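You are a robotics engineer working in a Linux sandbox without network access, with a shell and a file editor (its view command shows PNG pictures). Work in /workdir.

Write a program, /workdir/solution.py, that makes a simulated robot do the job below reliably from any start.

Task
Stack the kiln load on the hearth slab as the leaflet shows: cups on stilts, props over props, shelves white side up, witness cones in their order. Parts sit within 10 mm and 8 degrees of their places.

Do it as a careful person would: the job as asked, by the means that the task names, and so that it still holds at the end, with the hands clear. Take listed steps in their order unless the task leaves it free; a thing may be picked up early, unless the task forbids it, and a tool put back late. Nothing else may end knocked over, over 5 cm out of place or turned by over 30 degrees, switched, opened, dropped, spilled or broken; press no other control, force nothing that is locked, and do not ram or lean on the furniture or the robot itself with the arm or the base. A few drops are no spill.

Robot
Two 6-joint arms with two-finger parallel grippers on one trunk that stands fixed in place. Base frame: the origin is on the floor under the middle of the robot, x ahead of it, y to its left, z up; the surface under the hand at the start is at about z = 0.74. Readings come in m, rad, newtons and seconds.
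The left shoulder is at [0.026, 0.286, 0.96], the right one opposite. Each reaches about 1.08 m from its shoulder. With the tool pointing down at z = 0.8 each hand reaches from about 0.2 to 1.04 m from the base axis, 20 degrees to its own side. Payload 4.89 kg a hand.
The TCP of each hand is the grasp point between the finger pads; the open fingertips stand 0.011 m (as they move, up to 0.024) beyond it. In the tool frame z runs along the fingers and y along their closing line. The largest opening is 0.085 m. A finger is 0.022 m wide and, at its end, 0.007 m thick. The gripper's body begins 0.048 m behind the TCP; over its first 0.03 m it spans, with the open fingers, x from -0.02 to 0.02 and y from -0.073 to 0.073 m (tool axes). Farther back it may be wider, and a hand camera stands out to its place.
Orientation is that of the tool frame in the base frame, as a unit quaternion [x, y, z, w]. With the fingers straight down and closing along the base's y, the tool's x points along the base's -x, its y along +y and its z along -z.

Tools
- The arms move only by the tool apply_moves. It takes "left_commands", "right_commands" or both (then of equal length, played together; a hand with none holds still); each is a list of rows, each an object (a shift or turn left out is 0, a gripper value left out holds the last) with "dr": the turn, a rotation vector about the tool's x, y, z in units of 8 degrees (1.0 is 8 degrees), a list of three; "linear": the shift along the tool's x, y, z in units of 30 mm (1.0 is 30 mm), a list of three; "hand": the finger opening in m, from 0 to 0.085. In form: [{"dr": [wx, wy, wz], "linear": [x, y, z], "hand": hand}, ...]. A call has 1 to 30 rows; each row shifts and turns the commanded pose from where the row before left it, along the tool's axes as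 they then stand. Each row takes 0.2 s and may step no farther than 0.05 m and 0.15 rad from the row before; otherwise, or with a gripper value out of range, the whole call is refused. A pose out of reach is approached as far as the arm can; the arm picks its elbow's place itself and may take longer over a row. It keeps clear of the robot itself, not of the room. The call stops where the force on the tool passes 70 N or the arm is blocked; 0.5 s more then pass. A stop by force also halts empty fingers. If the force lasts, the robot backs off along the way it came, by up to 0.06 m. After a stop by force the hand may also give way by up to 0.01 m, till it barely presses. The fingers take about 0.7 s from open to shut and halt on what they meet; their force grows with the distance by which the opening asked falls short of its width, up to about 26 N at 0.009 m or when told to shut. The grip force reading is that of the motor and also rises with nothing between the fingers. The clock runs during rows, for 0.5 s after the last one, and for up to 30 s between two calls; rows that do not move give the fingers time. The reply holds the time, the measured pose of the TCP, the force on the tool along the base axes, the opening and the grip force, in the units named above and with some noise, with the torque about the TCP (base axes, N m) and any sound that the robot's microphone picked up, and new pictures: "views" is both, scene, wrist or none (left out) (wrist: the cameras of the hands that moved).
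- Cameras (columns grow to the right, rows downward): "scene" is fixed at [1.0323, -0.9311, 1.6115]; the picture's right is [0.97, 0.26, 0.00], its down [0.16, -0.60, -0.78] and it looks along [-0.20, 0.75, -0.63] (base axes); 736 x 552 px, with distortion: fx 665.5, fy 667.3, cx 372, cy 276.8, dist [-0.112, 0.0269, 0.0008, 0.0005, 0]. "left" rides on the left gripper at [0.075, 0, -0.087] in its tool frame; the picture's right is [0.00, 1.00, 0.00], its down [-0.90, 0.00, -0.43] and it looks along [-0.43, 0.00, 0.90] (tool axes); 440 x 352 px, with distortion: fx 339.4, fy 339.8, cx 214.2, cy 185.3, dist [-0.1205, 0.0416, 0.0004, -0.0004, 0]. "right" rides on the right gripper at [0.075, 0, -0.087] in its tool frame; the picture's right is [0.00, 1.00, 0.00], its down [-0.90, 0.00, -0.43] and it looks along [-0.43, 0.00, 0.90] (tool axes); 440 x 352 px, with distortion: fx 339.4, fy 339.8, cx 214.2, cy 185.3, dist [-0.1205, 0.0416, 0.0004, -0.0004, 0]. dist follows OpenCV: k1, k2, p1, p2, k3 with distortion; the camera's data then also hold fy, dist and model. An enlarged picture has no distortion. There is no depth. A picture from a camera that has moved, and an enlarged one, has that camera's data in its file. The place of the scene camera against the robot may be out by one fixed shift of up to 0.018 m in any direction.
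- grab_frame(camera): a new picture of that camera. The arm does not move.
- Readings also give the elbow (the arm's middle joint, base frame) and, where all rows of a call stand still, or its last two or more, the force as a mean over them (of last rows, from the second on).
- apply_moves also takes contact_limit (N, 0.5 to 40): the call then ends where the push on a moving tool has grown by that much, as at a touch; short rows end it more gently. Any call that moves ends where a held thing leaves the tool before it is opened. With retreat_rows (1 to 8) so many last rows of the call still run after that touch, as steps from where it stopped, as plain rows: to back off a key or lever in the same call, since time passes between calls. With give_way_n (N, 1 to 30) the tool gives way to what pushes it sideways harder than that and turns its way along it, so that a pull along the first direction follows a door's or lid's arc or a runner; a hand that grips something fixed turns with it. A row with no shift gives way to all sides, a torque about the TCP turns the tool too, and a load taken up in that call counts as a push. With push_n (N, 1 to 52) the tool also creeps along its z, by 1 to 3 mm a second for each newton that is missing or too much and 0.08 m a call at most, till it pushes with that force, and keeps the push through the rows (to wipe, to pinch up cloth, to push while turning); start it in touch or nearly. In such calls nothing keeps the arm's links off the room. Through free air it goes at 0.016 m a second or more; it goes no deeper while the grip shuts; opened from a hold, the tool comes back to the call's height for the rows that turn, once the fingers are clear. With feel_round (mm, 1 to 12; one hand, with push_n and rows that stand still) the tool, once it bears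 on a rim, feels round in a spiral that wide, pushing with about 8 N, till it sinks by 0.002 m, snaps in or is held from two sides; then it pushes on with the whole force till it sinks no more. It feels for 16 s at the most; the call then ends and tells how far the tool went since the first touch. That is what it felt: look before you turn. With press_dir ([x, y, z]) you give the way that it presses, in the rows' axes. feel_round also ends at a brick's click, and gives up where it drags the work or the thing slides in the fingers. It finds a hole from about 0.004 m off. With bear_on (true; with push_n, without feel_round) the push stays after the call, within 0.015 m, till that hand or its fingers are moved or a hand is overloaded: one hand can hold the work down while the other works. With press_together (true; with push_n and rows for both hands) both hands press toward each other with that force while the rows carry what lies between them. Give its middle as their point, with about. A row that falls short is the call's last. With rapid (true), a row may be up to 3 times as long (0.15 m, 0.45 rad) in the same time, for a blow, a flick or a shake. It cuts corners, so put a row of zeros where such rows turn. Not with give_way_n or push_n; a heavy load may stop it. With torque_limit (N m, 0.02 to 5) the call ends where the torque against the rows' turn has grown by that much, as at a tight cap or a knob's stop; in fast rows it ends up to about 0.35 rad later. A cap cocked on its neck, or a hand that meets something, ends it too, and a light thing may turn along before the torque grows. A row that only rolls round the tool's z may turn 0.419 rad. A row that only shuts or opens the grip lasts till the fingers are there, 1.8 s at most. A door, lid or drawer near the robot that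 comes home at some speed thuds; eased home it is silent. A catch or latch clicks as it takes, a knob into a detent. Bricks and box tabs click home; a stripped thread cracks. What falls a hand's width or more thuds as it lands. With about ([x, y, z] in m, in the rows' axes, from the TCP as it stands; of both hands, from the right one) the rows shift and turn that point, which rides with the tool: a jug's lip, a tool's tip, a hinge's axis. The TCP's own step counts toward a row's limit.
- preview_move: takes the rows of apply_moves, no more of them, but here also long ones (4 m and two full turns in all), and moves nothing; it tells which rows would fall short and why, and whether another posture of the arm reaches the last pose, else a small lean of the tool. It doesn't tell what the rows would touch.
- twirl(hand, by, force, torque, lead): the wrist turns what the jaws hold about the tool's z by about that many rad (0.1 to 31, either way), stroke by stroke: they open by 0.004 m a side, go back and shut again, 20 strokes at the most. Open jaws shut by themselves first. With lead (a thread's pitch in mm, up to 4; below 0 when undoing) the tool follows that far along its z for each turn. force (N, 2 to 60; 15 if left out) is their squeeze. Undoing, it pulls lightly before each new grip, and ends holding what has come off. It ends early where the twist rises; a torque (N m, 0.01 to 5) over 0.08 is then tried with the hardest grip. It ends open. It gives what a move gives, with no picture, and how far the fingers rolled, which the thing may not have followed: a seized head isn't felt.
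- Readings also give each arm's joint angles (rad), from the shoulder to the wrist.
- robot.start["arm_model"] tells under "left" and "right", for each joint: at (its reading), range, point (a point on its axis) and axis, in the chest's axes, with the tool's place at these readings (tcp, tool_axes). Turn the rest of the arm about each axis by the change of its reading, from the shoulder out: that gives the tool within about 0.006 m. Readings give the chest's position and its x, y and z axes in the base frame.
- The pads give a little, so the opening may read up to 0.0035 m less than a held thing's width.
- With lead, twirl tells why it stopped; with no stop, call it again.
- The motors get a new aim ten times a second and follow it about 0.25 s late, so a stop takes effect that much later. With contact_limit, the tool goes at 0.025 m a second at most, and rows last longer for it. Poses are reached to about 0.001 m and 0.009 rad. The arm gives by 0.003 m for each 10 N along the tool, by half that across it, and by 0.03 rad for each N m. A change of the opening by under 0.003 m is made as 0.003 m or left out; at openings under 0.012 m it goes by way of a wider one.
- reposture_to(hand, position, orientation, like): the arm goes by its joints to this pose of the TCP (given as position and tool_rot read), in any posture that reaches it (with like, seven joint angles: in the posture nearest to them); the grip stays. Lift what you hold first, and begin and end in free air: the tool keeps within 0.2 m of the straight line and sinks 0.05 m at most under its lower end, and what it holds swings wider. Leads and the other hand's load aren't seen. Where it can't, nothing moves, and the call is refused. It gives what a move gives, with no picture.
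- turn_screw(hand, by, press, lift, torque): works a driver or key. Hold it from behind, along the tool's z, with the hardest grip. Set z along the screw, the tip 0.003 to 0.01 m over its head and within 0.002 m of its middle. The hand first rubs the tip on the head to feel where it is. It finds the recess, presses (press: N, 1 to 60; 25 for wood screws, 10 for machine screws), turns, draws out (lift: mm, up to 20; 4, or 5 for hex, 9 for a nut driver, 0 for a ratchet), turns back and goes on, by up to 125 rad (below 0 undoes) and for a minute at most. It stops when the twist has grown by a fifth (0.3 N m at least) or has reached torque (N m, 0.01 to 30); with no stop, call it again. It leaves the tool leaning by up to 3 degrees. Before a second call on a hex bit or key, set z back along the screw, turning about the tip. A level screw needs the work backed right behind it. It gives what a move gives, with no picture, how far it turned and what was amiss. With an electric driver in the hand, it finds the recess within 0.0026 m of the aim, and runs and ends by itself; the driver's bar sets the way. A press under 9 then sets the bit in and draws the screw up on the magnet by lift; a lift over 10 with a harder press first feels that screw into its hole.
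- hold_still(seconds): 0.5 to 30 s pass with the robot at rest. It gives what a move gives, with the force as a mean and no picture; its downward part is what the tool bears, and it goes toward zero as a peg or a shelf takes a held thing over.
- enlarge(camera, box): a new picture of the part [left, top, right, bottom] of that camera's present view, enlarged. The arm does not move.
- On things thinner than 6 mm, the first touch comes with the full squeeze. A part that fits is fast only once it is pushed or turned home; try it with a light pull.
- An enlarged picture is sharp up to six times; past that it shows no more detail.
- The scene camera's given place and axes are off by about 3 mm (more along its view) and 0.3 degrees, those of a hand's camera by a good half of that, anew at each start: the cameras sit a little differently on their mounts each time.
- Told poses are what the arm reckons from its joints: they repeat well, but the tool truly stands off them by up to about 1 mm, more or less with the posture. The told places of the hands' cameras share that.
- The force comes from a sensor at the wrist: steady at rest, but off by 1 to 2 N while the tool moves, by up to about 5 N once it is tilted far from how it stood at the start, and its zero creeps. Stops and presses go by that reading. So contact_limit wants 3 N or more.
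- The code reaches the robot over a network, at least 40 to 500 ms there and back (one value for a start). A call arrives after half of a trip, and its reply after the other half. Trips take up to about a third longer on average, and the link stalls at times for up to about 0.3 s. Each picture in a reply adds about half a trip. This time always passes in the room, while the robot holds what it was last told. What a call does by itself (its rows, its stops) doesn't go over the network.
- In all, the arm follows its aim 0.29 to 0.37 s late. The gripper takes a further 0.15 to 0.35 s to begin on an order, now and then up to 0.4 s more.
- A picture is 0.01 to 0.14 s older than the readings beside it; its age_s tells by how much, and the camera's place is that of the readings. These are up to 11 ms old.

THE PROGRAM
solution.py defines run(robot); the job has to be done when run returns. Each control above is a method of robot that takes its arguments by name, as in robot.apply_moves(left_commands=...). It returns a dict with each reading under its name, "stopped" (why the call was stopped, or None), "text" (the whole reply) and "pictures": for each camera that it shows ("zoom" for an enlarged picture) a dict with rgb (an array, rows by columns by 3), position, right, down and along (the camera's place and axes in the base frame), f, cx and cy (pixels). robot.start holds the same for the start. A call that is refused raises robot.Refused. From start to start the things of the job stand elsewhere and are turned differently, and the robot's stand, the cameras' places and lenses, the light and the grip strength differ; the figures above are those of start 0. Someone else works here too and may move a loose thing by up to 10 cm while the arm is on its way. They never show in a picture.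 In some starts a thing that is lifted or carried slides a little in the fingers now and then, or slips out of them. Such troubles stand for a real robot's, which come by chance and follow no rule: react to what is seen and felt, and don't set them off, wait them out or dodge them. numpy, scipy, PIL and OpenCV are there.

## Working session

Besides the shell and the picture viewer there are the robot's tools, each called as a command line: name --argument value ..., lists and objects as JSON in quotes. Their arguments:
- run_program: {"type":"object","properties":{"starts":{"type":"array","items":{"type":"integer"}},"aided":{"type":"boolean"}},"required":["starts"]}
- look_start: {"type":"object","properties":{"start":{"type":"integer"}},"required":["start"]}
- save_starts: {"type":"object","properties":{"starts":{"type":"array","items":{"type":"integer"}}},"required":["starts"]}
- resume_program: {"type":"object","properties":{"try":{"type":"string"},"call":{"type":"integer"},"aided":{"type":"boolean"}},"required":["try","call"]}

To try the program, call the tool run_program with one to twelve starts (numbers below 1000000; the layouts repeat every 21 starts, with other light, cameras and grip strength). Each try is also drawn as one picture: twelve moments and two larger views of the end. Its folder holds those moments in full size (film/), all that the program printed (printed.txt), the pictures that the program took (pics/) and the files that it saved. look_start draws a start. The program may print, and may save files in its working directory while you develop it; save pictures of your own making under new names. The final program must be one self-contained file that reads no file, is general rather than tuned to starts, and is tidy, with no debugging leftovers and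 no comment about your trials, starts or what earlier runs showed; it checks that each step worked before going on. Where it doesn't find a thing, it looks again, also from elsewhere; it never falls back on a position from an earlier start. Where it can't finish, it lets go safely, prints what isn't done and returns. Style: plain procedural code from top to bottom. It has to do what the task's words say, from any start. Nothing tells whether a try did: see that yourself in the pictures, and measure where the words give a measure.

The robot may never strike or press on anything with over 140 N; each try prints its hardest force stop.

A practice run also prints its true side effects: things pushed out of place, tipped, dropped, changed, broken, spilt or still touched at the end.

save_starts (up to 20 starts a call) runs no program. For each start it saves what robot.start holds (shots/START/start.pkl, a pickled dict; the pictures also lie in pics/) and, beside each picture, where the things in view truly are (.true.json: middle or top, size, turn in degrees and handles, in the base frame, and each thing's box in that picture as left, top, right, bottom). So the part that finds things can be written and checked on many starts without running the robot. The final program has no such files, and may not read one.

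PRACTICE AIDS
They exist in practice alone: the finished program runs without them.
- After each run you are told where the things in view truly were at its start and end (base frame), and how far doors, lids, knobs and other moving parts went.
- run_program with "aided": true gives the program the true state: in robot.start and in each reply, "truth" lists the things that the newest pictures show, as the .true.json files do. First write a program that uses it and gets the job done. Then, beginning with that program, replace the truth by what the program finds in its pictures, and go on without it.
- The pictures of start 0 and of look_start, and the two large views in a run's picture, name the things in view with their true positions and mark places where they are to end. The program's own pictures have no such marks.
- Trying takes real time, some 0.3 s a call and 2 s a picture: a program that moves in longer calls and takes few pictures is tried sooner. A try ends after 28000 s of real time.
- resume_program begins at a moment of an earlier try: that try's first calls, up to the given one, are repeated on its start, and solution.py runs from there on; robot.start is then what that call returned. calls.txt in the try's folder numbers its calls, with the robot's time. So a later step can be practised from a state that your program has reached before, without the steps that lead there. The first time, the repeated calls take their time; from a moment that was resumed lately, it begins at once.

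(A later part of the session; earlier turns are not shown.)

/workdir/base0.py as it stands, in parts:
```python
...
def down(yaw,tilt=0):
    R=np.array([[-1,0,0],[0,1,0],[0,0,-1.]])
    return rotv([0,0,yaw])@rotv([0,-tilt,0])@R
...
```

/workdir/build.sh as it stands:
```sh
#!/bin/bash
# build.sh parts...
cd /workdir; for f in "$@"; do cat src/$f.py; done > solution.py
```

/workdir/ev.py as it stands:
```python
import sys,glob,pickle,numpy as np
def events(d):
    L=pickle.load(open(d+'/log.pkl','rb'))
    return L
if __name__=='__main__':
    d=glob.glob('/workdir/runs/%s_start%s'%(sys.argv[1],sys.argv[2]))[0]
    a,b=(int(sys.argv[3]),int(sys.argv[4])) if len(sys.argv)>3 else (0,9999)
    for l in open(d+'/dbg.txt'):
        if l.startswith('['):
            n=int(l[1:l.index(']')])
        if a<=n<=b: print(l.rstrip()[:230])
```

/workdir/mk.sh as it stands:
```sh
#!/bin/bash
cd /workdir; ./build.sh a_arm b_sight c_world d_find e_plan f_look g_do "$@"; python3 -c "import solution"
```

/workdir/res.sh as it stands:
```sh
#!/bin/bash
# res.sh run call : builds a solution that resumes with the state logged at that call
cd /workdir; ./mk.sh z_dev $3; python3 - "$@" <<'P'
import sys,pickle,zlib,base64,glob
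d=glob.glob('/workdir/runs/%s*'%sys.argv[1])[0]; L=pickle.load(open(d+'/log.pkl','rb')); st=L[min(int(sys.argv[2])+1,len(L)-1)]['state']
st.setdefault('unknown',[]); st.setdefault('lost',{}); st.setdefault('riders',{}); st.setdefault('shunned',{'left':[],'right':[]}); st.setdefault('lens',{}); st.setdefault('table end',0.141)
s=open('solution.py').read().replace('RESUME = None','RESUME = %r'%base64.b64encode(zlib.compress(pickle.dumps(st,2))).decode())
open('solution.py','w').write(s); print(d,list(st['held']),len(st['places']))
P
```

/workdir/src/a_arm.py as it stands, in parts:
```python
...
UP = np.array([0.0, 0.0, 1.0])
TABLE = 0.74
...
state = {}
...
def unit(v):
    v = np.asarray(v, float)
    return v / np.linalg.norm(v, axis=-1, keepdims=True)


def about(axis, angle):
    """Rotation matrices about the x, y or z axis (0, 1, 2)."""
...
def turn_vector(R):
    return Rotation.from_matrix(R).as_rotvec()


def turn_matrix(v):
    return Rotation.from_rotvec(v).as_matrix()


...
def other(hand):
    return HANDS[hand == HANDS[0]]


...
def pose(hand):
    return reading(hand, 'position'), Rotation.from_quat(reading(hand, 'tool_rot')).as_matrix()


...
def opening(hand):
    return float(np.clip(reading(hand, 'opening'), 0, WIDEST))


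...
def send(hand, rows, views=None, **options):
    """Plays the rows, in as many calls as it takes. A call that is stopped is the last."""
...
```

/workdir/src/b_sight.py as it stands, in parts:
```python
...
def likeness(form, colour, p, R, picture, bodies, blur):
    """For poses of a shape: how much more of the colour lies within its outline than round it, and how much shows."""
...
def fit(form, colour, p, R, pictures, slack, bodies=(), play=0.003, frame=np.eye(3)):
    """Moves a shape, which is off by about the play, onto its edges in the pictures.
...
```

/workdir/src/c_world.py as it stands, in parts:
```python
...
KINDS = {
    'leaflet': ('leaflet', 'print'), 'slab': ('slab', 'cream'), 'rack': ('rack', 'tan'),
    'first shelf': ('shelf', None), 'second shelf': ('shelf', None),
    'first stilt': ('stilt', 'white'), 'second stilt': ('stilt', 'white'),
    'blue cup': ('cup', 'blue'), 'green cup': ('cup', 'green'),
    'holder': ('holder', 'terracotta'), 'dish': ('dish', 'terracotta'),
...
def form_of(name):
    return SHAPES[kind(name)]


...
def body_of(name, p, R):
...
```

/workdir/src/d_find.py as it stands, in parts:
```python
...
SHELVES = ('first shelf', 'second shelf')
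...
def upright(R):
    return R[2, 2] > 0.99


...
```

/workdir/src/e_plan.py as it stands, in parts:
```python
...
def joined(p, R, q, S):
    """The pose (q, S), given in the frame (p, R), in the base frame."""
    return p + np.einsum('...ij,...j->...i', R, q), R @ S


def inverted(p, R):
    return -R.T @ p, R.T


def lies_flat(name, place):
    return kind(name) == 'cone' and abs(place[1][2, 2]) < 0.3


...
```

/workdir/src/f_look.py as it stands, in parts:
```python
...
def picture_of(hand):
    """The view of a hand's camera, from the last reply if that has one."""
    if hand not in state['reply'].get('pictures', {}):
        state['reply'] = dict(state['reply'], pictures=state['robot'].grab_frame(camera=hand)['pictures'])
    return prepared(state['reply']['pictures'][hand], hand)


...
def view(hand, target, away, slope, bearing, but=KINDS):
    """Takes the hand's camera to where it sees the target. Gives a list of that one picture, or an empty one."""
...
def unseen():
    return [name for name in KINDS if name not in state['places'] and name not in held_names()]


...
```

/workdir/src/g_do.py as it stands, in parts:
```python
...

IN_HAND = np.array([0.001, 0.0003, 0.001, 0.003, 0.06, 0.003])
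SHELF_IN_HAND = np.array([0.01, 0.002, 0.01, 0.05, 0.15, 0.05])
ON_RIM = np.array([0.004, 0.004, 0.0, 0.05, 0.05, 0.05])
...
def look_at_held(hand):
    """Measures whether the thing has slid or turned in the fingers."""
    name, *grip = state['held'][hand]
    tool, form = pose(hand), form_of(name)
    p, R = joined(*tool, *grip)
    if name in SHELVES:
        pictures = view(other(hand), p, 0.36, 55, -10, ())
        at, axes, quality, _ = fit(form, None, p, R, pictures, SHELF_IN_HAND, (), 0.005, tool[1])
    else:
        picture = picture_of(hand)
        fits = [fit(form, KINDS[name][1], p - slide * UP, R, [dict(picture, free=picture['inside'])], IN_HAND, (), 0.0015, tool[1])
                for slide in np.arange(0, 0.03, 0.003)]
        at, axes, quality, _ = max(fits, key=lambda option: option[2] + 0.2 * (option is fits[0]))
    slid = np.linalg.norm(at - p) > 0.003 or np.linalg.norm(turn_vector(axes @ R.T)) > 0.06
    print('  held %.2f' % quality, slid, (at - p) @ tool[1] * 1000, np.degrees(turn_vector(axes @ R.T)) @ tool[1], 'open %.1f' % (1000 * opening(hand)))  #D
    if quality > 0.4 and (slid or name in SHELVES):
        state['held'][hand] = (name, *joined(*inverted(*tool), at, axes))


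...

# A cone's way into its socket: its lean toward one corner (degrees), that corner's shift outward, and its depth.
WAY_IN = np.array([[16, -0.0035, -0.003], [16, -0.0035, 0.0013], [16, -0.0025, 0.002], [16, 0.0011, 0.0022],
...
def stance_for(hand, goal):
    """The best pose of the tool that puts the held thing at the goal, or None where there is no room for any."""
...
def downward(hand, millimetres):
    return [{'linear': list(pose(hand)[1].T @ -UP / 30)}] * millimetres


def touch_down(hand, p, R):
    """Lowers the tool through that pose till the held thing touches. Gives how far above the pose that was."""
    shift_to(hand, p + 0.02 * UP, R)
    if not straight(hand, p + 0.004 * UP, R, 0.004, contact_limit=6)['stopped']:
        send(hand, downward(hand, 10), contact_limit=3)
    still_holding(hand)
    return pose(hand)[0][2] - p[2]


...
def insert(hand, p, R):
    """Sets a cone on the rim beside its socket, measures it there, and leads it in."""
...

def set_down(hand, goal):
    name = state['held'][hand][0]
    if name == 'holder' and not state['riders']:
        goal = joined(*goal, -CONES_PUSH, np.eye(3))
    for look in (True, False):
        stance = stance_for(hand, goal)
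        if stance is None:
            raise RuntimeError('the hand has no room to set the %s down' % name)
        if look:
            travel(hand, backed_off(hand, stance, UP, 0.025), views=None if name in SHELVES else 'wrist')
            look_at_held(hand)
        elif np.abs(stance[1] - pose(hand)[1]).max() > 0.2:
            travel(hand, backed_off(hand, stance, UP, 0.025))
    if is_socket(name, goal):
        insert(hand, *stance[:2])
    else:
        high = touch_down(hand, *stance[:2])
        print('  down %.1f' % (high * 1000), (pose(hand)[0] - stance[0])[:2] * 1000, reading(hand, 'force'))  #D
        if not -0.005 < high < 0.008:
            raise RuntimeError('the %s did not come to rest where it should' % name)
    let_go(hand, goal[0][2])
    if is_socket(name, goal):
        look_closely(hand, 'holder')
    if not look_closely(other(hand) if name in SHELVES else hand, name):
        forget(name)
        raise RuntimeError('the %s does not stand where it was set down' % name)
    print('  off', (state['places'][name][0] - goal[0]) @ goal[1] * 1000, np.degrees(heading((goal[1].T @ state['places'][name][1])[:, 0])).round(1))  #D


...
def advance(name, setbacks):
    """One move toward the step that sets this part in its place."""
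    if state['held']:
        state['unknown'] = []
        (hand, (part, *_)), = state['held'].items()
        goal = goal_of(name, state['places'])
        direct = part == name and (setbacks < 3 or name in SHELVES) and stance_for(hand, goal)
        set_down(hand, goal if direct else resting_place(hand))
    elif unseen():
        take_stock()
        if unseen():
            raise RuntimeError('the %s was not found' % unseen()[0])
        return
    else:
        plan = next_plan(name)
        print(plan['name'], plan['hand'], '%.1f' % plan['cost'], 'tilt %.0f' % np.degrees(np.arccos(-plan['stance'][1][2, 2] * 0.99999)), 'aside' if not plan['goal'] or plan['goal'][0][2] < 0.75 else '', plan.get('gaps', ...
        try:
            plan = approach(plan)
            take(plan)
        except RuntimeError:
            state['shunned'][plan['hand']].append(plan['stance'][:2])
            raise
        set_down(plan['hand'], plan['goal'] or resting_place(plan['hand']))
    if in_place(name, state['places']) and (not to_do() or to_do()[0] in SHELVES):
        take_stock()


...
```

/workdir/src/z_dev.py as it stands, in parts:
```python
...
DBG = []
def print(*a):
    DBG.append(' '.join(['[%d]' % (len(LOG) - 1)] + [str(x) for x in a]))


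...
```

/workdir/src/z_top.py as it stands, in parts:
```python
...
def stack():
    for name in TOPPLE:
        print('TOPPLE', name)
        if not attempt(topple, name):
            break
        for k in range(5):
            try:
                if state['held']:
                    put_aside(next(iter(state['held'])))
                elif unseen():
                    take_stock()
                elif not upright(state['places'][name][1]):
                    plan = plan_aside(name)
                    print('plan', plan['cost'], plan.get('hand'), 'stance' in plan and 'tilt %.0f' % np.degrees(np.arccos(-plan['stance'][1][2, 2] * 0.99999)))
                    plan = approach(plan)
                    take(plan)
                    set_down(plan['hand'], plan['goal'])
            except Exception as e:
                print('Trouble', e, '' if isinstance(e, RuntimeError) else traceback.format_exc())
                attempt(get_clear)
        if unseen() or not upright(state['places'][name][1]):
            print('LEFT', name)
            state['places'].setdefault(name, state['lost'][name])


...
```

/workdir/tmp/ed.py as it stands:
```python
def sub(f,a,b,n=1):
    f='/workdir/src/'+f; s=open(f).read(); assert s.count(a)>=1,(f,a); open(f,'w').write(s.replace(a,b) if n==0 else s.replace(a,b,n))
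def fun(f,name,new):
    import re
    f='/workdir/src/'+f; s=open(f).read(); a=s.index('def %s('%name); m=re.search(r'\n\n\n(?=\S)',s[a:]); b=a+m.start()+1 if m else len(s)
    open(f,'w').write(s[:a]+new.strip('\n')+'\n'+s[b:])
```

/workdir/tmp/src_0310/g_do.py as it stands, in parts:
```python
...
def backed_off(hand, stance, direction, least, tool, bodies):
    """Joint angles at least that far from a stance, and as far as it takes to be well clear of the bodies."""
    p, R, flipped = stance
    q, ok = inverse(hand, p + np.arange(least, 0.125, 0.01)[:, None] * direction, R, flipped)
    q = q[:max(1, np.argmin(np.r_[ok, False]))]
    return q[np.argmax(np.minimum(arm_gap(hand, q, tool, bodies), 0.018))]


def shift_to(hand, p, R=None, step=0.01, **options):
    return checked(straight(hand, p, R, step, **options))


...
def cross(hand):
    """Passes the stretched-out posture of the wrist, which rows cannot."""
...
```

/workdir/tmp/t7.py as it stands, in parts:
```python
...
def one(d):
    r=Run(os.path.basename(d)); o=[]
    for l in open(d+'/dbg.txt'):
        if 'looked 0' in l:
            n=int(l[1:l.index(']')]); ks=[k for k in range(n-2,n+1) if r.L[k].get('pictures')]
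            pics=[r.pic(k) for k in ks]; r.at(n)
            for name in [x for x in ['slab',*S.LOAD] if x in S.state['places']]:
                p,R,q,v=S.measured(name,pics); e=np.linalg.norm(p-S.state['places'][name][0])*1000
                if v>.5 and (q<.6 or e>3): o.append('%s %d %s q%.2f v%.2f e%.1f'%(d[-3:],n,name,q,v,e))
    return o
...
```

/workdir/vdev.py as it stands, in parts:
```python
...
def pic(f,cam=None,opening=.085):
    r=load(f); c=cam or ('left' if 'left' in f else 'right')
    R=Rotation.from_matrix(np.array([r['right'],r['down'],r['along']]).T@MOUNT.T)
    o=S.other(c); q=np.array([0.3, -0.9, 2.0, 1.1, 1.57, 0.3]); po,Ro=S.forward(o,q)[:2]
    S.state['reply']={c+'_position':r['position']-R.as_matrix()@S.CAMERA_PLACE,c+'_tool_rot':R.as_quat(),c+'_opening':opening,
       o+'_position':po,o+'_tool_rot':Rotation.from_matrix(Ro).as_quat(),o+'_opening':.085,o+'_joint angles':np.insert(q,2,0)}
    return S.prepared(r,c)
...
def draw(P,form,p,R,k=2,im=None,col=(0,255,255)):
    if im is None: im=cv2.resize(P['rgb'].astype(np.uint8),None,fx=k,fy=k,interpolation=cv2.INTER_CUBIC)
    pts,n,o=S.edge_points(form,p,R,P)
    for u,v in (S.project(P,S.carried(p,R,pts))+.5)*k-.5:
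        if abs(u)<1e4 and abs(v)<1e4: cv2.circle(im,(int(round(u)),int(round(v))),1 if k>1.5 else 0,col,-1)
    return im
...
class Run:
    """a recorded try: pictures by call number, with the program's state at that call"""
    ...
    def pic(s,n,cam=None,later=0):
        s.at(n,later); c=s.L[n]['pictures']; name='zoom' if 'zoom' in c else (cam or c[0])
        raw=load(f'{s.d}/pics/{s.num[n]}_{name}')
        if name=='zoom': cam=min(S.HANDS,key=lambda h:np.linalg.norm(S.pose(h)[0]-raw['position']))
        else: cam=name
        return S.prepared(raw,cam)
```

View /workdir/tmp/v.png

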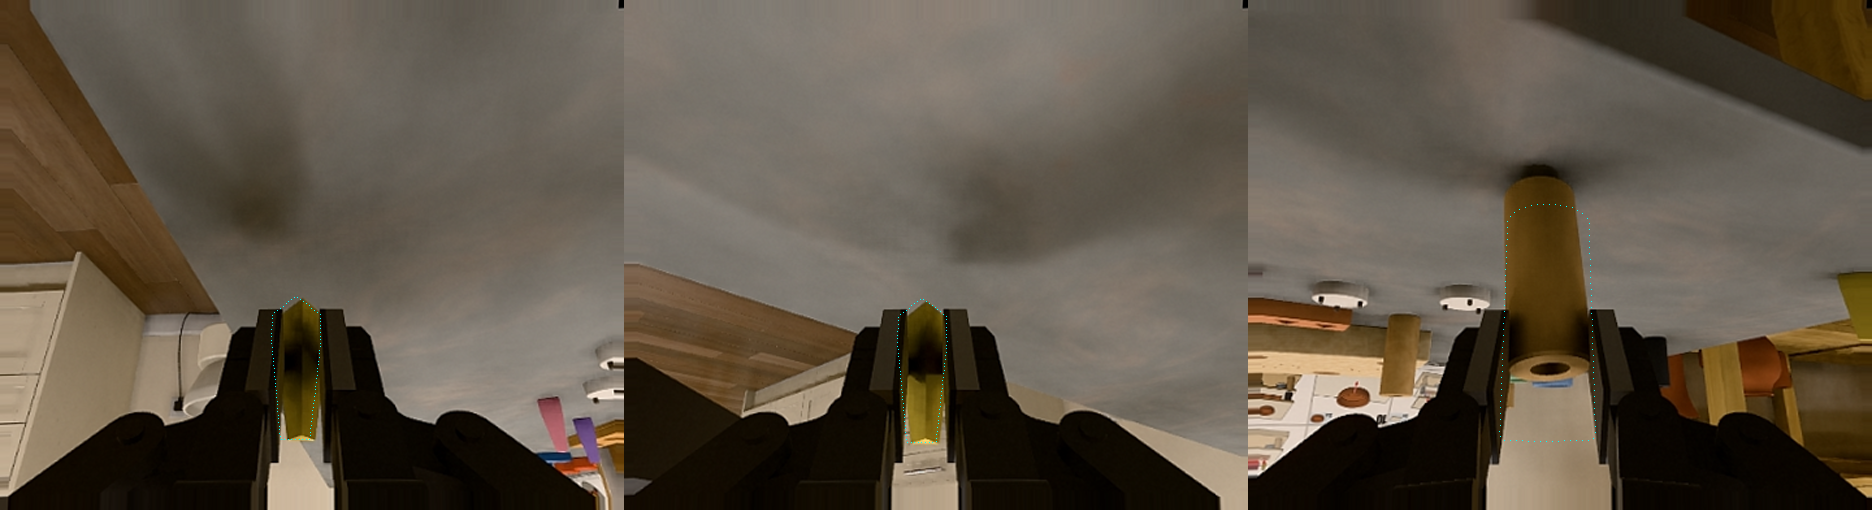

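```bash
cd /workdir && python3 - <<'E'
exec(open('tmp/ed.py').read())
fun('g_do.py','look_at_held','''
def look_at_held(hand):
    """Measures whether the thing has slid or turned in the fingers."""
    name, *grip = state['held'][hand]
    tool, form = pose(hand), form_of(name)
    p, R = joined(*tool, *grip)
    if name in SHELVES:
        pictures = view(other(hand), p, 0.36, 55, -10, ())
        at, axes, quality, _ = fit(form, None, p, R, pictures, SHELF_IN_HAND, (), 0.005, tool[1])
    else:
        pictures = [picture_of(hand)]
        pictures[0]['free'] = pictures[0]['inside']
        fits = [fit(form, KINDS[name][1], p, R, pictures, IN_HAND, (), 0.0015, tool[1])]
        for slide, swerve in product(np.arange(0.003, 0.026, 0.003), (0, -0.6, 0.6)) if fits[0][2] < 0.8 else ():
            guess = p + tool[1] @ about(1, swerve) @ (slide * UP)
            fits.append(fit(form, KINDS[name][1], guess, R, pictures, IN_HAND * [2, 1, 2, 1, 3, 1], (), 0.002, tool[1]))
        at, axes, quality, _ = max(fits, key=lambda option: option[2] + 0.2 * (option is fits[0]))
    slid = np.linalg.norm(at - p) > 0.003 or np.linalg.norm(turn_vector(axes @ R.T)) > 0.06
    print('  held %.2f' % quality, slid, (at - p) @ tool[1] * 1000, np.degrees(turn_vector(axes @ R.T)) @ tool[1], 'open %.1f' % (1000 * opening(hand)))  #D
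    if quality > 0.4 and (slid or name in SHELVES):
        state['held'][hand] = (name, *joined(*inverted(*tool), at, axes))
''')
E
./mk.sh z_dev; cat > tmp/t9.py <<'E'
from vdev import *
from multiprocessing import Pool
import time
cv2.setNumThreads(1)
def one(d):
    r=Run(os.path.basename(d)); o=[]; cnt=0; t0=time.time()
    for l in open(d+'/dbg.txt'):
        if '  held ' in l:
            n=int(l[1:l.index(']')]); H=r.L[n]['state']['held']
            if not H or not r.L[n].get('pictures'): continue
            (h,(name,*g)),=H.items()
            if 'shelf' in name: continue
            P=r.pic(n,h); po=S.picture_of; S.picture_of=lambda hand:P; S.DBG.clear(); S.look_at_held(h); S.picture_of=po
            p,R=S.pose(h); T=[t for t in r.L[n].get('truth') or [] if name.split()[-1] in t['name']]
            if not T: continue
            t=min(T,key=lambda t:np.linalg.norm(t['centre']-p)); x=(t['centre']-p)@R
            was=S.body_of(name,*g)['centre']; now=S.body_of(name,*S.state['held'][h][1:])['centre']; cnt+=1
            if np.linalg.norm(x-was)>.004 or np.linalg.norm(now-was)>0: o.append('%s %d %s true %s tilt %d est %s %s'%(d[-3:],n,name,1000*(x-was),t['tilt'],1000*(now-was),S.DBG[-1][7:22]+S.DBG[-1].split(']')[-2]))
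    return o+['%s %d %.0fs'%(d[-3:],cnt,time.time()-t0)]*0
with Pool(2) as p:
    for o in p.imap(one,sorted(glob.glob('runs/03[139]_*')+glob.glob('runs/040_*'))): print('\n'.join(o),end='\n' if o else '')
E
time OMP_NUM_THREADS=1 python3 -c "exec(open('tmp/t9.py').read())"
```

```text
t58 206 purple cone true [18.4 -0.5 58.3] tilt 0 est [0. 0. 0.] held 0.78 False [-0.1 -1.  -0. 
t60 158 pink cone true [ 0.5 -2.8 -0.8] tilt 0 est [-1.4  0.3 -0.3] held 0.74 True  [0.1 4.  0. 
t60 175 purple cone true [-39.9  -3.6  58.4] tilt 0 est [0. 0. 0.] held 0.84 False [0.2 0.6 0. 
t61 206 purple cone true [-40.6  -0.3  56.7] tilt 0 est [0. 0. 0.] held 0.88 False [0.  0.2 0. 
t66 180 purple cone true [-40.4  -0.1  47.5] tilt 0 est [0. 0. 0.] held 0.86 False [ 0. -0.  0.
t67 206 purple cone true [18.5 -2.3 58.3] tilt 0 est [0. 0. 0.] held 0.91 False [0.  0.9 0. 
t68 233 purple cone true [41.4  4.2 57.5] tilt 0 est [0. 0. 0.] held 0.79 False [ 0.1  0.  -0. 
t68 263 purple cone true [-35.9   2.5  57.3] tilt 0 est [-0.7 -0.6 -0.3] held 0.73 True  [ 0.   3.7 -0. 
t70 86 second tall prop true [ 0.2 -0.   3.2] tilt 0 est [-1.2 -0.   4.8] held 0.81 True  [-0.   1.8  0. 
t71 184 purple cone true [-39.   -3.1  57.5] tilt 0 est [0. 0. 0.] held 0.50 False [-0.1 -0.5 -0. 
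t74 176 purple cone true [-38.2  -3.3  57.4] tilt 0 est [0. 0. 0.] held 0.84 False [-0.  -0.1  0. 
t74 214 third short prop true [ 0.2  0.6 17.9] tilt 1 est [-0.8 -0.7 19.3] held 0.68 True  [-0.2  0.4  0. 
t74 217 third short prop true [ 0.3  0.3 17.4] tilt 1 est [-0.7 -0.8 18.9] held 0.78 True  [-0.2  0.6  0. 
t74 221 third short prop true [ 0.6  0.4 17.7] tilt 1 est [-0.5 -1.  18.7] held 0.80 True  [-0.2  0.6  0. 
t74 224 third short prop true [ 0.4  0.6 17.7] tilt 1 est [-0.  -0.9 18.1] held 0.78 True  [-0.2  0.4  0. 
t74 227 third short prop true [ 0.1  0.4 18. ] tilt 0 est [-0.7 -0.9 18.7] held 0.75 True  [-0.2  0.9  0. 
t74 230 third short prop true [ 0.1  0.5 18.2] tilt 0 est [-0.4 -1.  19. ] held 0.78 True  [-0.2  0.9  0. 
t75 130 holder true [ 2.1 -0.1  4.8] tilt 2 est [0.6 0.8 3.9] held 0.91 True  [ 0.1 -3.2  0.1
t76 178 purple cone true [-27.3  -0.2  54.5] tilt 0 est [0. 0. 0.] held 0.81 False [ 0.1 -0.  -0. 
t76 217 third short prop true [ 2.  -0.4  4.9] tilt 0 est [-0.2  0.7  6.9] held 0.78 True  [ 0.1  1.2 -0. 
107 212 purple cone true [30.2 -1.1 63.2] tilt 0 est [0. 0. 0.] held 0.56 False [0.1 1.6 0. 
110 237 purple cone true [-52.2   0.6  48.2] tilt 0 est [0. 0. 0.] held 0.68 False [0.  1.1 0. 
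112 112 pink cone true [ 4.4  0.3 -1.5] tilt 2 est [0. 0. 0.] held 0.77 False [-0.1 -0.4  0.1
112 158 yellow cone true [ 4.1  0.4 -3.2] tilt 1 est [0. 0. 0.] held 0.82 False [-0.1 -0.2  0.1
112 194 purple cone true [-38.5   2.   57.3] tilt 0 est [0. 0. 0.] held 0.89 False [-0.   0.6  0. 
119 207 purple cone true [-38.9   0.4  57.1] tilt 0 est [0. 0. 0.] held 0.87 False [0.  0.4 0. 
120 183 purple cone true [-41.    0.3  56. ] tilt 0 est [0. 0. 0.] held 0.74 False [ 0.1 -1.   0. 
121 86 third tall prop true [ 3.2 -0.2 26.1] tilt 0 est [ 9.6 -0.1 21.8] held 0.64 True  [-0.   4.4  0. 
121 202 pink cone true [ 5.  -1.6  1.3] tilt 4 est [0. 0. 0.] held 0.73 False [ 0.  -2.9  0. 
121 221 purple cone true [16.2 -3.4 68.7] tilt 0 est [0. 0. 0.] held 0.71 False [-0.  1.  0.
123 180 purple cone true [-41.4  -1.6  57.9] tilt 0 est [0. 0. 0.] held 0.66 False [-0.1  1.  -0. 
119 63 first tall prop true [ 5.  -2.  21.9] tilt 12 est [0. 0. 0.] held 0.31 False [-0.  1.  0.
119 66 first tall prop true [ 5.3 -1.9 21.9] tilt 11 est [0. 0. 0.] held 0.31 False [-0.   1.4  0. 
119 69 first tall prop true [ 4.7 -2.  21.1] tilt 12 est [0. 0. 0.] held 0.27 False [-0. -1.  0.
119 72 first tall prop true [ 5.4 -1.9 20.8] tilt 11 est [0. 0. 0.] held 0.33 False [-0.   1.7  0. 
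real	1m41.198s
user	2m22.288s
sys	0m1.300s
```

```bash
cd /workdir && python3 ev.py 039 121 83 93 | cut -c1-120; python3 - <<'E'
from vdev import *
np.set_printoptions(precision=1,suppress=True,linewidth=200)
ims=[]
for run,n in (('040_start119',63),('039_start121',86),('033_start74',214)):
    r=Run(run); P=r.pic(n); P['free']=P['inside']; name,*g=S.state['held']['right']; tool=S.pose('right'); p,R=S.joined(*tool,*g); F=[]
    for slide,sw,pitch in S.product(np.arange(0,0.03,0.003),(0,-.6,.6),(0,-.2,.2)):
        c=S.body_of(name,p,R)['centre']; R1=S.turn_matrix(pitch*tool[1][:,1])@R
        p1=c+tool[1]@S.about(1,sw)@(slide*S.UP)-R1[:,2]*S.form_of(name)['height']/2
        f=S.fit(S.form_of(name),S.KINDS[name][1],p1,R1,[P],S.IN_HAND*[2,4,2,1,3,1],(),0.002,tool[1]); 
        F.append((f[2],(S.body_of(name,*f[:2])['centre']-c)@tool[1]*1000,np.degrees(S.turn_vector(f[1]@R.T))@tool[1][:,1],S.likeness(S.form_of(name),S.KINDS[name][1],f[0][None],f[1][None],P,(),.05)[0][0],f))
    F.sort(key=lambda f:-f[0])
    for f in F[:4]: print('%.2f %s %.1f %.2f'%f[:4])
    ims.append(draw(P,S.form_of(name),*F[0][4][:2],2)[300:,250:700])
Image.fromarray(np.hstack(ims)).save('tmp/v.png')
E
```

```text
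[84]   grip 26.1 20.6 [-0.7  0.1 -0.9]
[86]   held 0.84 True [ 5.2  0.  26.8] [ 0.   1.2 -0. ] open 24.4
[89]   down -0.2 [-0.   0.2] [-0.4 -0.1  0.4]
[91]   look 0.84 [-0.1  0.1  0. ] [-0.  0. -0.]
[91]   off [ 0.5 -0.1  0. ] -140.3
[91] second tall prop right 6.6 tilt 58 aside {'leaflet': 11.0, 'self': 5.0}
[92]   look 0.93 [-0.4 -1.5  0. ] [ 0.  0. -0.]
[93]   again 0.93 [-0.2 -0.2 -0. ]
0.60 [ 9.8 -1.1 15.8] -9.7 0.50
0.59 [-0.1 -0.1 27.6] -11.4 0.33
0.57 [ 3.8 -1.6 22.6] -6.2 0.68
0.57 [ 3.3 -1.5 23.3] -6.3 0.64
0.64 [ 9.6 -0.1 21.7] 4.4 0.68
0.53 [ 1.9  0.1 24.9] -11.7 0.45
0.52 [ 9.9  0.  15.6] -10.9 0.78
0.51 [ 1.   0.  26.6] -10.8 0.42
0.78 [-0.5 -1.1 18.8] 0.3 0.66
0.78 [-0.1 -1.1 18.2] -0.1 0.66
0.76 [ 0.9 -1.1 16.7] -1.7 0.67
0.63 [ 1.2 -1.2 18.4] 5.8 0.59
```

View /workdir/tmp/v.png

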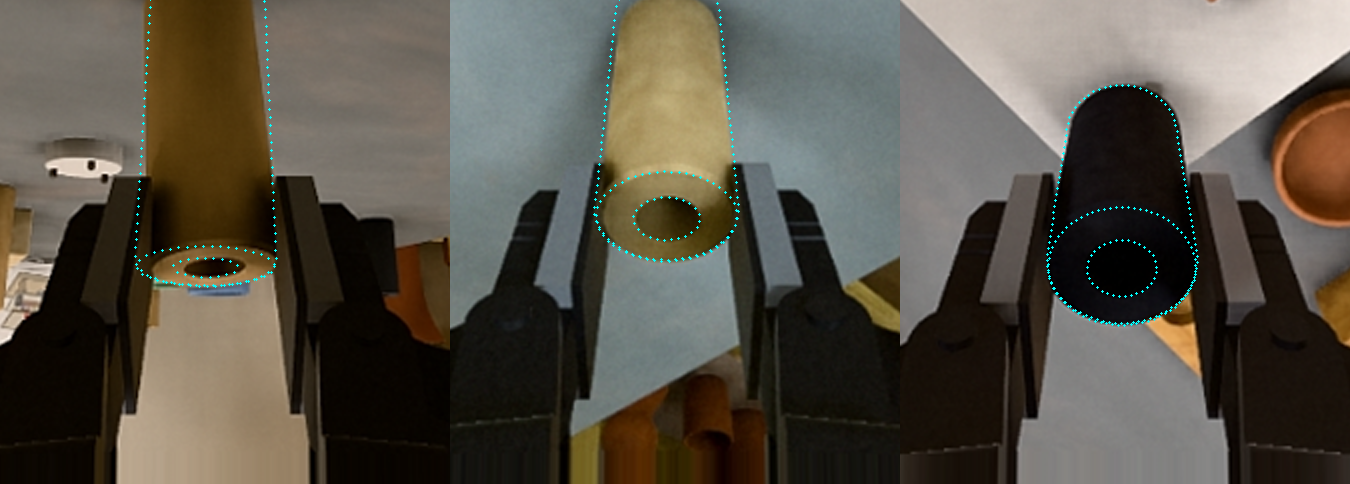

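```bash
cd /workdir && python3 - <<'E'
exec(open('tmp/ed.py').read())
fun('g_do.py','look_at_held','''
def fit_in_fingers(name, p, R, picture):
    """The fit of a held thing that should have this pose, but may have slid down or out along the fingers."""
    tool, picture = picture['tool'][1], dict(picture, free=picture['inside'])

    def tried(at, axes, slack):
        at, axes, quality, _ = fit(form_of(name), KINDS[name][1], at, axes, [picture], slack, (), 0.0015, tool)
        return quality - 0.3 * np.linalg.norm(turn_vector(axes @ R.T)), at, axes

    fast = tried(p, R, IN_HAND)
    if fast[0] > 0.75:
        return fast
    ways = [-UP] + [tool @ about(1, swerve) @ UP for swerve in (0, -0.3, 0.3, -0.7, 0.7)]
    fits = [tried(p + slide * way, R, IN_HAND) for slide, way in product(np.arange(0.003, 0.031, 0.003), ways)]
    fits.sort(key=lambda option: -option[0])
    fits += [tried(*tried(at, axes, LOOSE_IN_HAND)[1:], LOOSE_IN_HAND) for _, at, axes in fits[:5]]
    slid = max(fits, key=lambda option: option[0])
    return slid if slid[0] > 1.2 * fast[0] + 0.08 else fast


def look_at_held(hand):
    """Measures whether the thing has slid or turned in the fingers."""
    name, *grip = state['held'][hand]
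    tool = pose(hand)
    p, R = joined(*tool, *grip)
    if name in SHELVES:
        pictures = view(other(hand), p, 0.36, 55, -10, ())
        at, axes, quality, _ = fit(form_of(name), None, p, R, pictures, SHELF_IN_HAND, (), 0.005, tool[1])
    else:
        quality, at, axes = fit_in_fingers(name, p, R, picture_of(hand))
    slid = np.linalg.norm(at - p) > 0.003 or np.linalg.norm(turn_vector(axes @ R.T)) > 0.06
    print('  held %.2f' % quality, slid, (at - p) @ tool[1] * 1000, np.degrees(turn_vector(axes @ R.T)) @ tool[1], 'open %.1f' % (1000 * opening(hand)))  #D
    if quality > 0.4 and (slid or name in SHELVES):
        state['held'][hand] = (name, *joined(*inverted(*tool), at, axes))
''')
sub('g_do.py',"SHELF_IN_HAND =","LOOSE_IN_HAND = np.array([0.002, 0.001, 0.002, 0.08, 0.1, 0.08])\nSHELF_IN_HAND =")
sub('g_do.py',"    shift_to(hand, p + 0.02 * UP, R)\n    if not straight","    shift_to(hand, p + HOVER * UP, R)\n    if not straight")
sub('g_do.py',"backed_off(hand, stance, UP, 0.025)","backed_off(hand, stance, UP, HOVER)",0)
sub('g_do.py',"# A cone's way into","HOVER = 0.032\n# A cone's way into")
sub('g_do.py',"""        insert(hand, *stance[:2])
    else:
""","""        insert(hand, *stance[:2])
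    elif nipped(name):
        shift_to(hand, stance[0] + 0.005 * UP, stance[1])
        send(hand, downward(hand, 4), contact_limit=3)
    else:
""")
sub('g_do.py',"        if not -0.005 < high < 0.008:\n            raise RuntimeError('the %s did not come","        if goal[0][2] > TABLE and not -0.005 < high < 0.008:\n            raise RuntimeError('the %s did not come")
sub('g_do.py',"def set_down(hand, goal):","""def nipped(name):
    \"\"\"Whether a held thing is a cone that lay flat. It would spring out of the fingers if it were pressed down.\"\"\"
    return lies_flat(name, state['lost'][name])


def set_down(hand, goal):""")
sub('g_do.py',"direct = part == name and (setbacks < 3 or name in SHELVES) and stance_for(hand, goal)","direct = part == name and (setbacks < 3 or name in SHELVES) and not nipped(name) and stance_for(hand, goal)")
sub('z_top.py',"if unseen() or not upright(state['places'][name][1]):","if name not in state['places'] or not upright(state['places'][name][1]):")
E
./mk.sh z_dev; sed -i "s/if np.linalg.norm(x-was)>.004 or/if .004<np.linalg.norm(x-was)<.04 or/" tmp/t9.py; time OMP_NUM_THREADS=1 python3 -c "exec(open('tmp/t9.py').read())"
```

```text
t46 54 blue cup true [ 0.1 -0.9 -1.3] tilt 4 est [-0.2 -2.2 -1.4] held 0.71 True  [ 3.2 -1.5 -0.2
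t47 190 pink cone true [ 1.1 -0.2 -0.2] tilt 0 est [-0.1 -0.5  1.8] held 0.82 True  [  8.7   0.9 -12.9
t47 213 pink cone true [ 0.6 -0.  -0.2] tilt 1 est [ 1.5 -0.9  0.4] held 0.86 True  [ 6.6  0.2 -7.9
t48 54 blue cup true [-0.7  1.   0.3] tilt 3 est [ 0.   2.2 -0.3] held 0.80 True  [-2.6 -0.8  2. 
t48 148 yellow cone true [2.1 1.6 0. ] tilt 1 est [-2.5  2.2  2.9] held 0.86 True  [1.1 1.2 1.1
t60 158 pink cone true [ 0.5 -2.8 -0.8] tilt 0 est [-1.4  0.3 -0.3] held 0.72 True  [0.1 4.  0. 
t68 263 purple cone true [-35.9   2.5  57.3] tilt 0 est [-0.7 -0.6 -0.3] held 0.71 True  [ 0.   3.7 -0. 
t70 86 second tall prop true [ 0.2 -0.   3.2] tilt 0 est [-1.   0.   4.6] held 0.81 True  [-0.1  1.9  0.2
t70 172 pink cone true [-2.6 -1.8  1.5] tilt 3 est [-8.3 -1.5  9.8] held 0.77 True  [-3.6 -1.6 15.2
t71 184 purple cone true [-39.   -3.1  57.5] tilt 0 est [-5.4 -0.6 10.9] held 0.68 True  [ 0.7 -0.4 -0.5
t73 143 yellow cone true [2.7 1.5 0.7] tilt 1 est [-2.9  1.7  5.5] held 0.86 True  [ 0.1  1.9 -0.7
t74 214 third short prop true [ 0.2  0.6 17.9] tilt 1 est [-0.4 -0.8 18.6] held 0.83 True  [-1.3  0.3  0.7
t74 217 third short prop true [ 0.3  0.3 17.4] tilt 1 est [-0.4 -1.  18.4] held 0.82 True  [-0.6  0.3  0.3
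t74 221 third short prop true [ 0.6  0.4 17.7] tilt 1 est [-0.1 -1.1 18.1] held 0.83 True  [-0.4  0.2  0.3
t74 224 third short prop true [ 0.4  0.6 17.7] tilt 1 est [-0.1 -1.  18.2] held 0.81 True  [-0.4  0.6  0.9
t74 227 third short prop true [ 0.1  0.4 18. ] tilt 0 est [-0.2 -1.  18.1] held 0.78 True  [-0.4  0.5 -0. 
t74 230 third short prop true [ 0.1  0.5 18.2] tilt 0 est [-0.1 -1.2 18.4] held 0.81 True  [-0.3  0.7  0.6
t75 130 holder true [ 2.1 -0.1  4.8] tilt 2 est [0.7 0.9 3.8] held 0.90 True  [-0.  -3.2  0.1
t75 143 yellow cone true [ 0.8 -2.  -0. ] tilt 1 est [-2.2  1.5  3.4] held 0.90 True  [ 1.1  2.  -1.2
t76 217 third short prop true [ 2.  -0.4  4.9] tilt 0 est [0.1 1.  6.5] held 0.81 True  [ 0.1  1.1 -0.1
107 212 purple cone true [30.2 -1.1 63.2] tilt 0 est [-2.1  1.6  3.7] held 0.83 True  [0.9 1.7 0.2
107 249 third short prop true [-0.2 -0.1  0. ] tilt 1 est [-2.1  1.6  2.7] held 0.72 True  [-0.1  1.1 -0.4
112 112 pink cone true [ 4.4  0.3 -1.5] tilt 2 est [0. 0. 0.] held 0.77 False [-0.1 -0.4  0.1
112 158 yellow cone true [ 4.1  0.4 -3.2] tilt 1 est [0. 0. 0.] held 0.81 False [-0.1 -0.2  0.1
121 86 third tall prop true [ 3.2 -0.2 26.1] tilt 0 est [ 4.1  0.1 27.6] held 0.84 True  [-0.   1.3  0.1
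121 184 yellow cone true [ 0.3 -3.7  0.2] tilt 2 est [-1.6  1.1  3.1] held 0.88 True  [1.9 1.  1.1
121 202 pink cone true [ 5.  -1.6  1.3] tilt 4 est [0. 0. 0.] held 0.71 False [ 0.  -2.9  0. 
119 63 first tall prop true [ 5.  -2.  21.9] tilt 12 est [ 4.8 -1.5 21.8] held 0.84 True  [  2.6 -10.3  -2.5
119 66 first tall prop true [ 5.3 -1.9 21.9] tilt 11 est [ 3.9 -1.6 22.9] held 0.76 True  [ 2.1 -5.6 -3. 
119 69 first tall prop true [ 4.7 -2.  21.1] tilt 12 est [ 3.7 -1.9 22.4] held 0.75 True  [ 2.5 -5.6 -2.9
119 72 first tall prop true [ 5.4 -1.9 20.8] tilt 11 est [ 5.2 -1.2 21.4] held 0.84 True  [  1.4 -10.   -2.9
real	1m37.504s
user	3m7.499s
sys	0m0.630s
```

```bash
cd /workdir && python3 - <<'E'
exec(open('tmp/ed.py').read())
sub('g_do.py',"IN_HAND = np.array([0.001, 0.0003, 0.001, 0.003, 0.06, 0.003])","IN_HAND = np.array([0.001, 0.0007, 0.001, 0.003, 0.06, 0.003])")
sub('g_do.py',"""    slid = max(fits, key=lambda option: option[0])
    return slid if slid[0] > 1.2 * fast[0] + 0.08 else fast
""","""    slid = max(fits, key=lambda option: option[0])
    across = np.linalg.norm(np.cross(slid[1] - p, unit(p - picture['eye'])))
    return slid if slid[0] > 1.2 * fast[0] + 0.08 and across > 0.001 + 0.25 * np.linalg.norm(slid[1] - p) else fast
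""")
E
./mk.sh z_dev; time OMP_NUM_THREADS=1 python3 -c "exec(open('tmp/t9.py').read())" | grep -v "t74 2[23]\|119 [67][269]"
```

```text
t46 54 blue cup true [ 0.1 -0.9 -1.3] tilt 4 est [-0.2 -2.2 -1.4] held 0.70 True  [ 3.3 -1.6  0.1
t47 213 pink cone true [ 0.6 -0.  -0.2] tilt 1 est [ 1.1 -0.9  0.9] held 0.86 True  [ 6.6  0.2 -7.9
t60 158 pink cone true [ 0.5 -2.8 -0.8] tilt 0 est [-1.5  0.4 -0.3] held 0.72 True  [0.1 4.1 0. 
t70 86 second tall prop true [ 0.2 -0.   3.2] tilt 0 est [-1.   0.   4.6] held 0.81 True  [-0.1  1.9  0.2
t74 214 third short prop true [ 0.2  0.6 17.9] tilt 1 est [-0.4 -0.8 18.6] held 0.83 True  [-1.3  0.3  0.8
t74 217 third short prop true [ 0.3  0.3 17.4] tilt 1 est [-0.4 -1.  18.4] held 0.82 True  [-0.6  0.3  0.3
t75 130 holder true [ 2.1 -0.1  4.8] tilt 2 est [1.2 0.9 2.8] held 0.83 True  [ 0.  -2.5  0. 
t76 217 third short prop true [ 2.  -0.4  4.9] tilt 0 est [0.1 1.  6.5] held 0.81 True  [ 0.   1.1 -0.1
112 112 pink cone true [ 4.4  0.3 -1.5] tilt 2 est [0. 0. 0.] held 0.82 False [-0.1 -0.5  0. 
112 158 yellow cone true [ 4.1  0.4 -3.2] tilt 1 est [0. 0. 0.] held 0.82 False [-0.1 -0.2  0. 
121 86 third tall prop true [ 3.2 -0.2 26.1] tilt 0 est [ 4.1  0.1 27.6] held 0.84 True  [-0.   1.3  0.1
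121 202 pink cone true [ 5.  -1.6  1.3] tilt 4 est [1.6 0.9 0.2] held 0.80 True  [ 0.  -3.8  0. 
119 63 first tall prop true [ 5.  -2.  21.9] tilt 12 est [ 3.2 -1.1 18.8] held 0.65 True  [ 3.2  4.5 -1.4
real	1m23.730s
user	2m41.739s
sys	0m0.584s
```

```bash
cd /workdir && grep -n "across\|HOVER\|nipped" src/g_do.py | head -20 && ./res.sh 039_start119 21 z_top
```

```text
39:    across = np.linalg.norm(np.cross(slid[1] - p, unit(p - picture['eye'])))
40:    return slid if slid[0] > 1.2 * fast[0] + 0.08 and across > 0.001 + 0.25 * np.linalg.norm(slid[1] - p) else fast
127:HOVER = 0.032
160:    shift_to(hand, p + HOVER * UP, R)
243:def nipped(name):
257:            travel(hand, backed_off(hand, stance, UP, HOVER), views=None if name in SHELVES else 'wrist')
260:            travel(hand, backed_off(hand, stance, UP, HOVER))
263:    elif nipped(name):
300:        direct = part == name and (setbacks < 3 or name in SHELVES) and not nipped(name) and stance_for(hand, goal)
/workdir/runs/039_start119 [] 20
```

resume_program --try "039_start119" --call 21 --aided true

```text
start 119: the program ran to its end; ended at 576 s after 135 calls; force stops 0; side effects: none; picture: runs/041_start119/film.png
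truly, at the start (base frame, m): hearth slab middle [0.806, 0.028, 0.755], turned -45.0 degrees; tall kiln prop middle [0.667, -0.028, 0.772], turned -44.0 degrees; short kiln prop middle [0.748, 0.305, 0.765], turned 108.0 degrees; tall kiln prop middle [0.7, 0.238, 0.772], turned -103.0 degrees; short kiln prop middle [0.481, 0.144, 0.765], turned -165.0 degrees; tall kiln prop middle [0.508, 0.185, 0.772], turned -43.0 degrees; short kiln prop middle [0.68, 0.177, 0.765], turned 148.0 degrees; kiln stilt middle [0.654, -0.113, 0.746], turned 68.0 degrees; chalky espresso cup middle [0.614, 0.193, 0.761], turned -143.0 degrees; kiln stilt middle [0.579, -0.078, 0.746], turned 135.0 degrees; chalky espresso cup middle [0.635, 0.11, 0.761], turned 43.0 degrees; kiln shelf middle [1.006, -0.155, 0.826], turned 135.0 degrees; kiln shelf middle [1.037, -0.192, 0.826], turned 135.0 degrees; cone holder middle [0.725, -0.092, 0.746], turned -54.0 degrees; witness cone middle [0.62, -0.153, 0.76], turned -129.0 degrees; witness cone middle [0.674, -0.163, 0.76], turned 15.0 degrees
truly, at the end (base frame, m): hearth slab middle [0.806, 0.028, 0.755], turned -45.0 degrees; tall kiln prop middle [0.667, -0.028, 0.772], turned -44.0 degrees; short kiln prop middle [0.509, -0.253, 0.765], turned 81.0 degrees; tall kiln prop middle [0.7, 0.238, 0.772], turned -103.0 degrees; short kiln prop middle [0.481, 0.144, 0.765], turned -165.0 degrees; tall kiln prop middle [0.425, -0.17, 0.772], turned -8.0 degrees; short kiln prop middle [0.68, 0.177, 0.765], turned 148.0 degrees; kiln stilt middle [0.654, -0.113, 0.746], turned 68.0 degrees; chalky espresso cup middle [0.614, 0.193, 0.761], turned -143.0 degrees; kiln stilt middle [0.579, -0.078, 0.746], turned 135.0 degrees; chalky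 espresso cup middle [0.635, 0.11, 0.761], turned 43.0 degrees; kiln shelf middle [1.006, -0.155, 0.826], turned 135.0 degrees; kiln shelf middle [1.037, -0.192, 0.826], turned 135.0 degrees; cone holder middle [0.725, -0.092, 0.746], turned -54.0 degrees; witness cone middle [0.352, -0.096, 0.76], turned 0.0 degrees; witness cone middle [0.68, -0.398, 0.76], turned -161.0 degrees
 cup, green cup, first tall prop, second tall prop, third tall prop, first shelf, holder, yellow cone, pink cone, purple cone, first short prop, second short prop, third short prop, second shelf, dish
```

```bash
cd /workdir && python3 ev.py 041 119 | grep -v "check\|again" | cut -c1-130
```

```text
[0] TOPPLE yellow cone
[2]   look 0.94 [-0.4  0.1 -0. ] [-0.   0.   2.7]
[5]   grip 13.0 19.0 [-0.2  0.   0.2]
[13]    looked 0 ['yellow cone']
[17]    found yellow cone 0.80 [ 428.8 -187.7  744.2] tilt 95
[17]    looked 1 []
[17] plan 3.310562371009378 right tilt 60
[19]   look 0.88 [ 0.2 -0.  -0. ] [ 0.  -0.   0.1]
[22]   touch [ 0.6  0.4 -0.6] [ 1.3 -1.8  1.8]
[23]   grip 11.9 17.5 [-0.6 -0.4 -0.6]
[25]   held 0.75 False [-0.9 -0.1  0.3] [-0.   0.8  0. ] open 11.5
[30]   look 0.96 [-3.   1.4  0. ] [ 0.  -0.   0.1]
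[30]   off [-3.4  1.2  0. ] 0.4
[30] TOPPLE first tall prop
[32]   look 0.87 [1.1 0.8 0. ] [-0.  0. -0.]
[35]   grip 24.8 23.8 [-0.2 -0.2  0.4]
[42]    found first tall prop 0.75 [381.5  30.2 753.1] tilt 90
[42]    looked 0 []
[42] plan 2.2624679973970894 right tilt 45
[43]   look 0.88 [ 1.7 -1.5 -0. ] [0.  0.  0.3]
[46]   grip 24.1 28.5 [0.5 0.5 0.1]
[48]   held 0.89 False [ 0.9  0.2 -0.1] [-0.  -0.3 -0. ] open 24.1
[51]   down 2.6 [ 0.5 -0.2] [ 2.9 -2.5 -0.2]
[53]   look 0.89 [ 1.2 -0.7  0. ] [ 0.  0. -0.]
[53]   off [ 1.4 -1.2  0. ] -100.3
[53] TOPPLE pink cone
[55]   look 0.92 [-0.4  0.6 -0. ] [0.  0.  1.2]
[58]   grip 12.2 19.3 [0.1 0.5 0.5]
[67]    found pink cone 0.75 [ 581.2 -313.6  744.4] tilt 93
[67]    looked 0 []
[67] plan 3.8253906784486285 right tilt 48
[69]   look 0.90 [-0.1 -0.1  0. ] [ 0.  -0.  -0.7]
[72]   touch [ 0.1  0.2 -0.8] [ 2.4 -2.4  0.2]
[73]   grip 11.2 15.4 [-0.5 -0.2  0.4]
[76]   held 0.81 False [0.1 0.  0.2] [-0.   1.2  0. ] open 10.8
[81]   look 0.89 [-1.5  2.8  0. ] [-0.  -0.  -0.7]
[81]   off [2.6 1.7 0. ] -120.9
[81] TOPPLE first short prop
[83]   look 0.92 [ 0.5  0.5 -0. ] [-0.  0. -0.]
[86]   grip 25.9 26.1 [0.2 0.6 0.3]
[94]    found first short prop 0.76 [365.9 -15.1 753.1] tilt 90
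[94]    looked 0 []
[94] plan 2.5016555581438844 right tilt 45
[95]   look 0.91 [ 0.6  1.  -0. ] [-0.  -0.   0.2]
[98]   grip 24.5 27.9 [-0.   0.1  0.2]
[101]   held 0.80 False [0.5 0.2 1.4] [ 0.  2. -0.] open 24.5
[104]   down 0.9 [0.4 0.5] [-3.2  2.1  0.3]
[106]   look 0.89 [-0.8  0.7 -0. ] [-0. -0. -0.]
[106]   off [-0.3  1.2 -0. ] -70.1
[106] TOPPLE purple cone
[108]   look 0.92 [-0.9  1.3 -0. ] [0.  0.  4.4]
[111]   grip 13.0 22.5 [-0.5  0.4  1.1]
[119]    found purple cone 0.79 [ 799.4 -382.5  744. ] tilt 94
[119]    looked 0 []
[119] plan 3.8353227963568437 right tilt 49
[121]   look 0.90 [-0.9  0.4 -0. ] [ 0.   0.  -0.1]
[124]   touch [ 0.2 -0.7 -0.6] [-1.  -0.1  0. ]
[125]   grip 11.2 18.4 [ 0.5 -0.7  0.1]
[128]   held 0.89 False [0.2 0.3 0.2] [ 0.  -0.3  0. ] open 10.8
[133]   look 0.93 [-1.5 -0.8  0. ] [ 0. -0.  0.]
[133]   off [-0.8  1.2  0. ] -0.0
[134] Not done: first stilt, second stilt, blue cup, green cup, first tall prop, second tall prop, third tall prop, first shelf, h
[135] cpu 114.4
```

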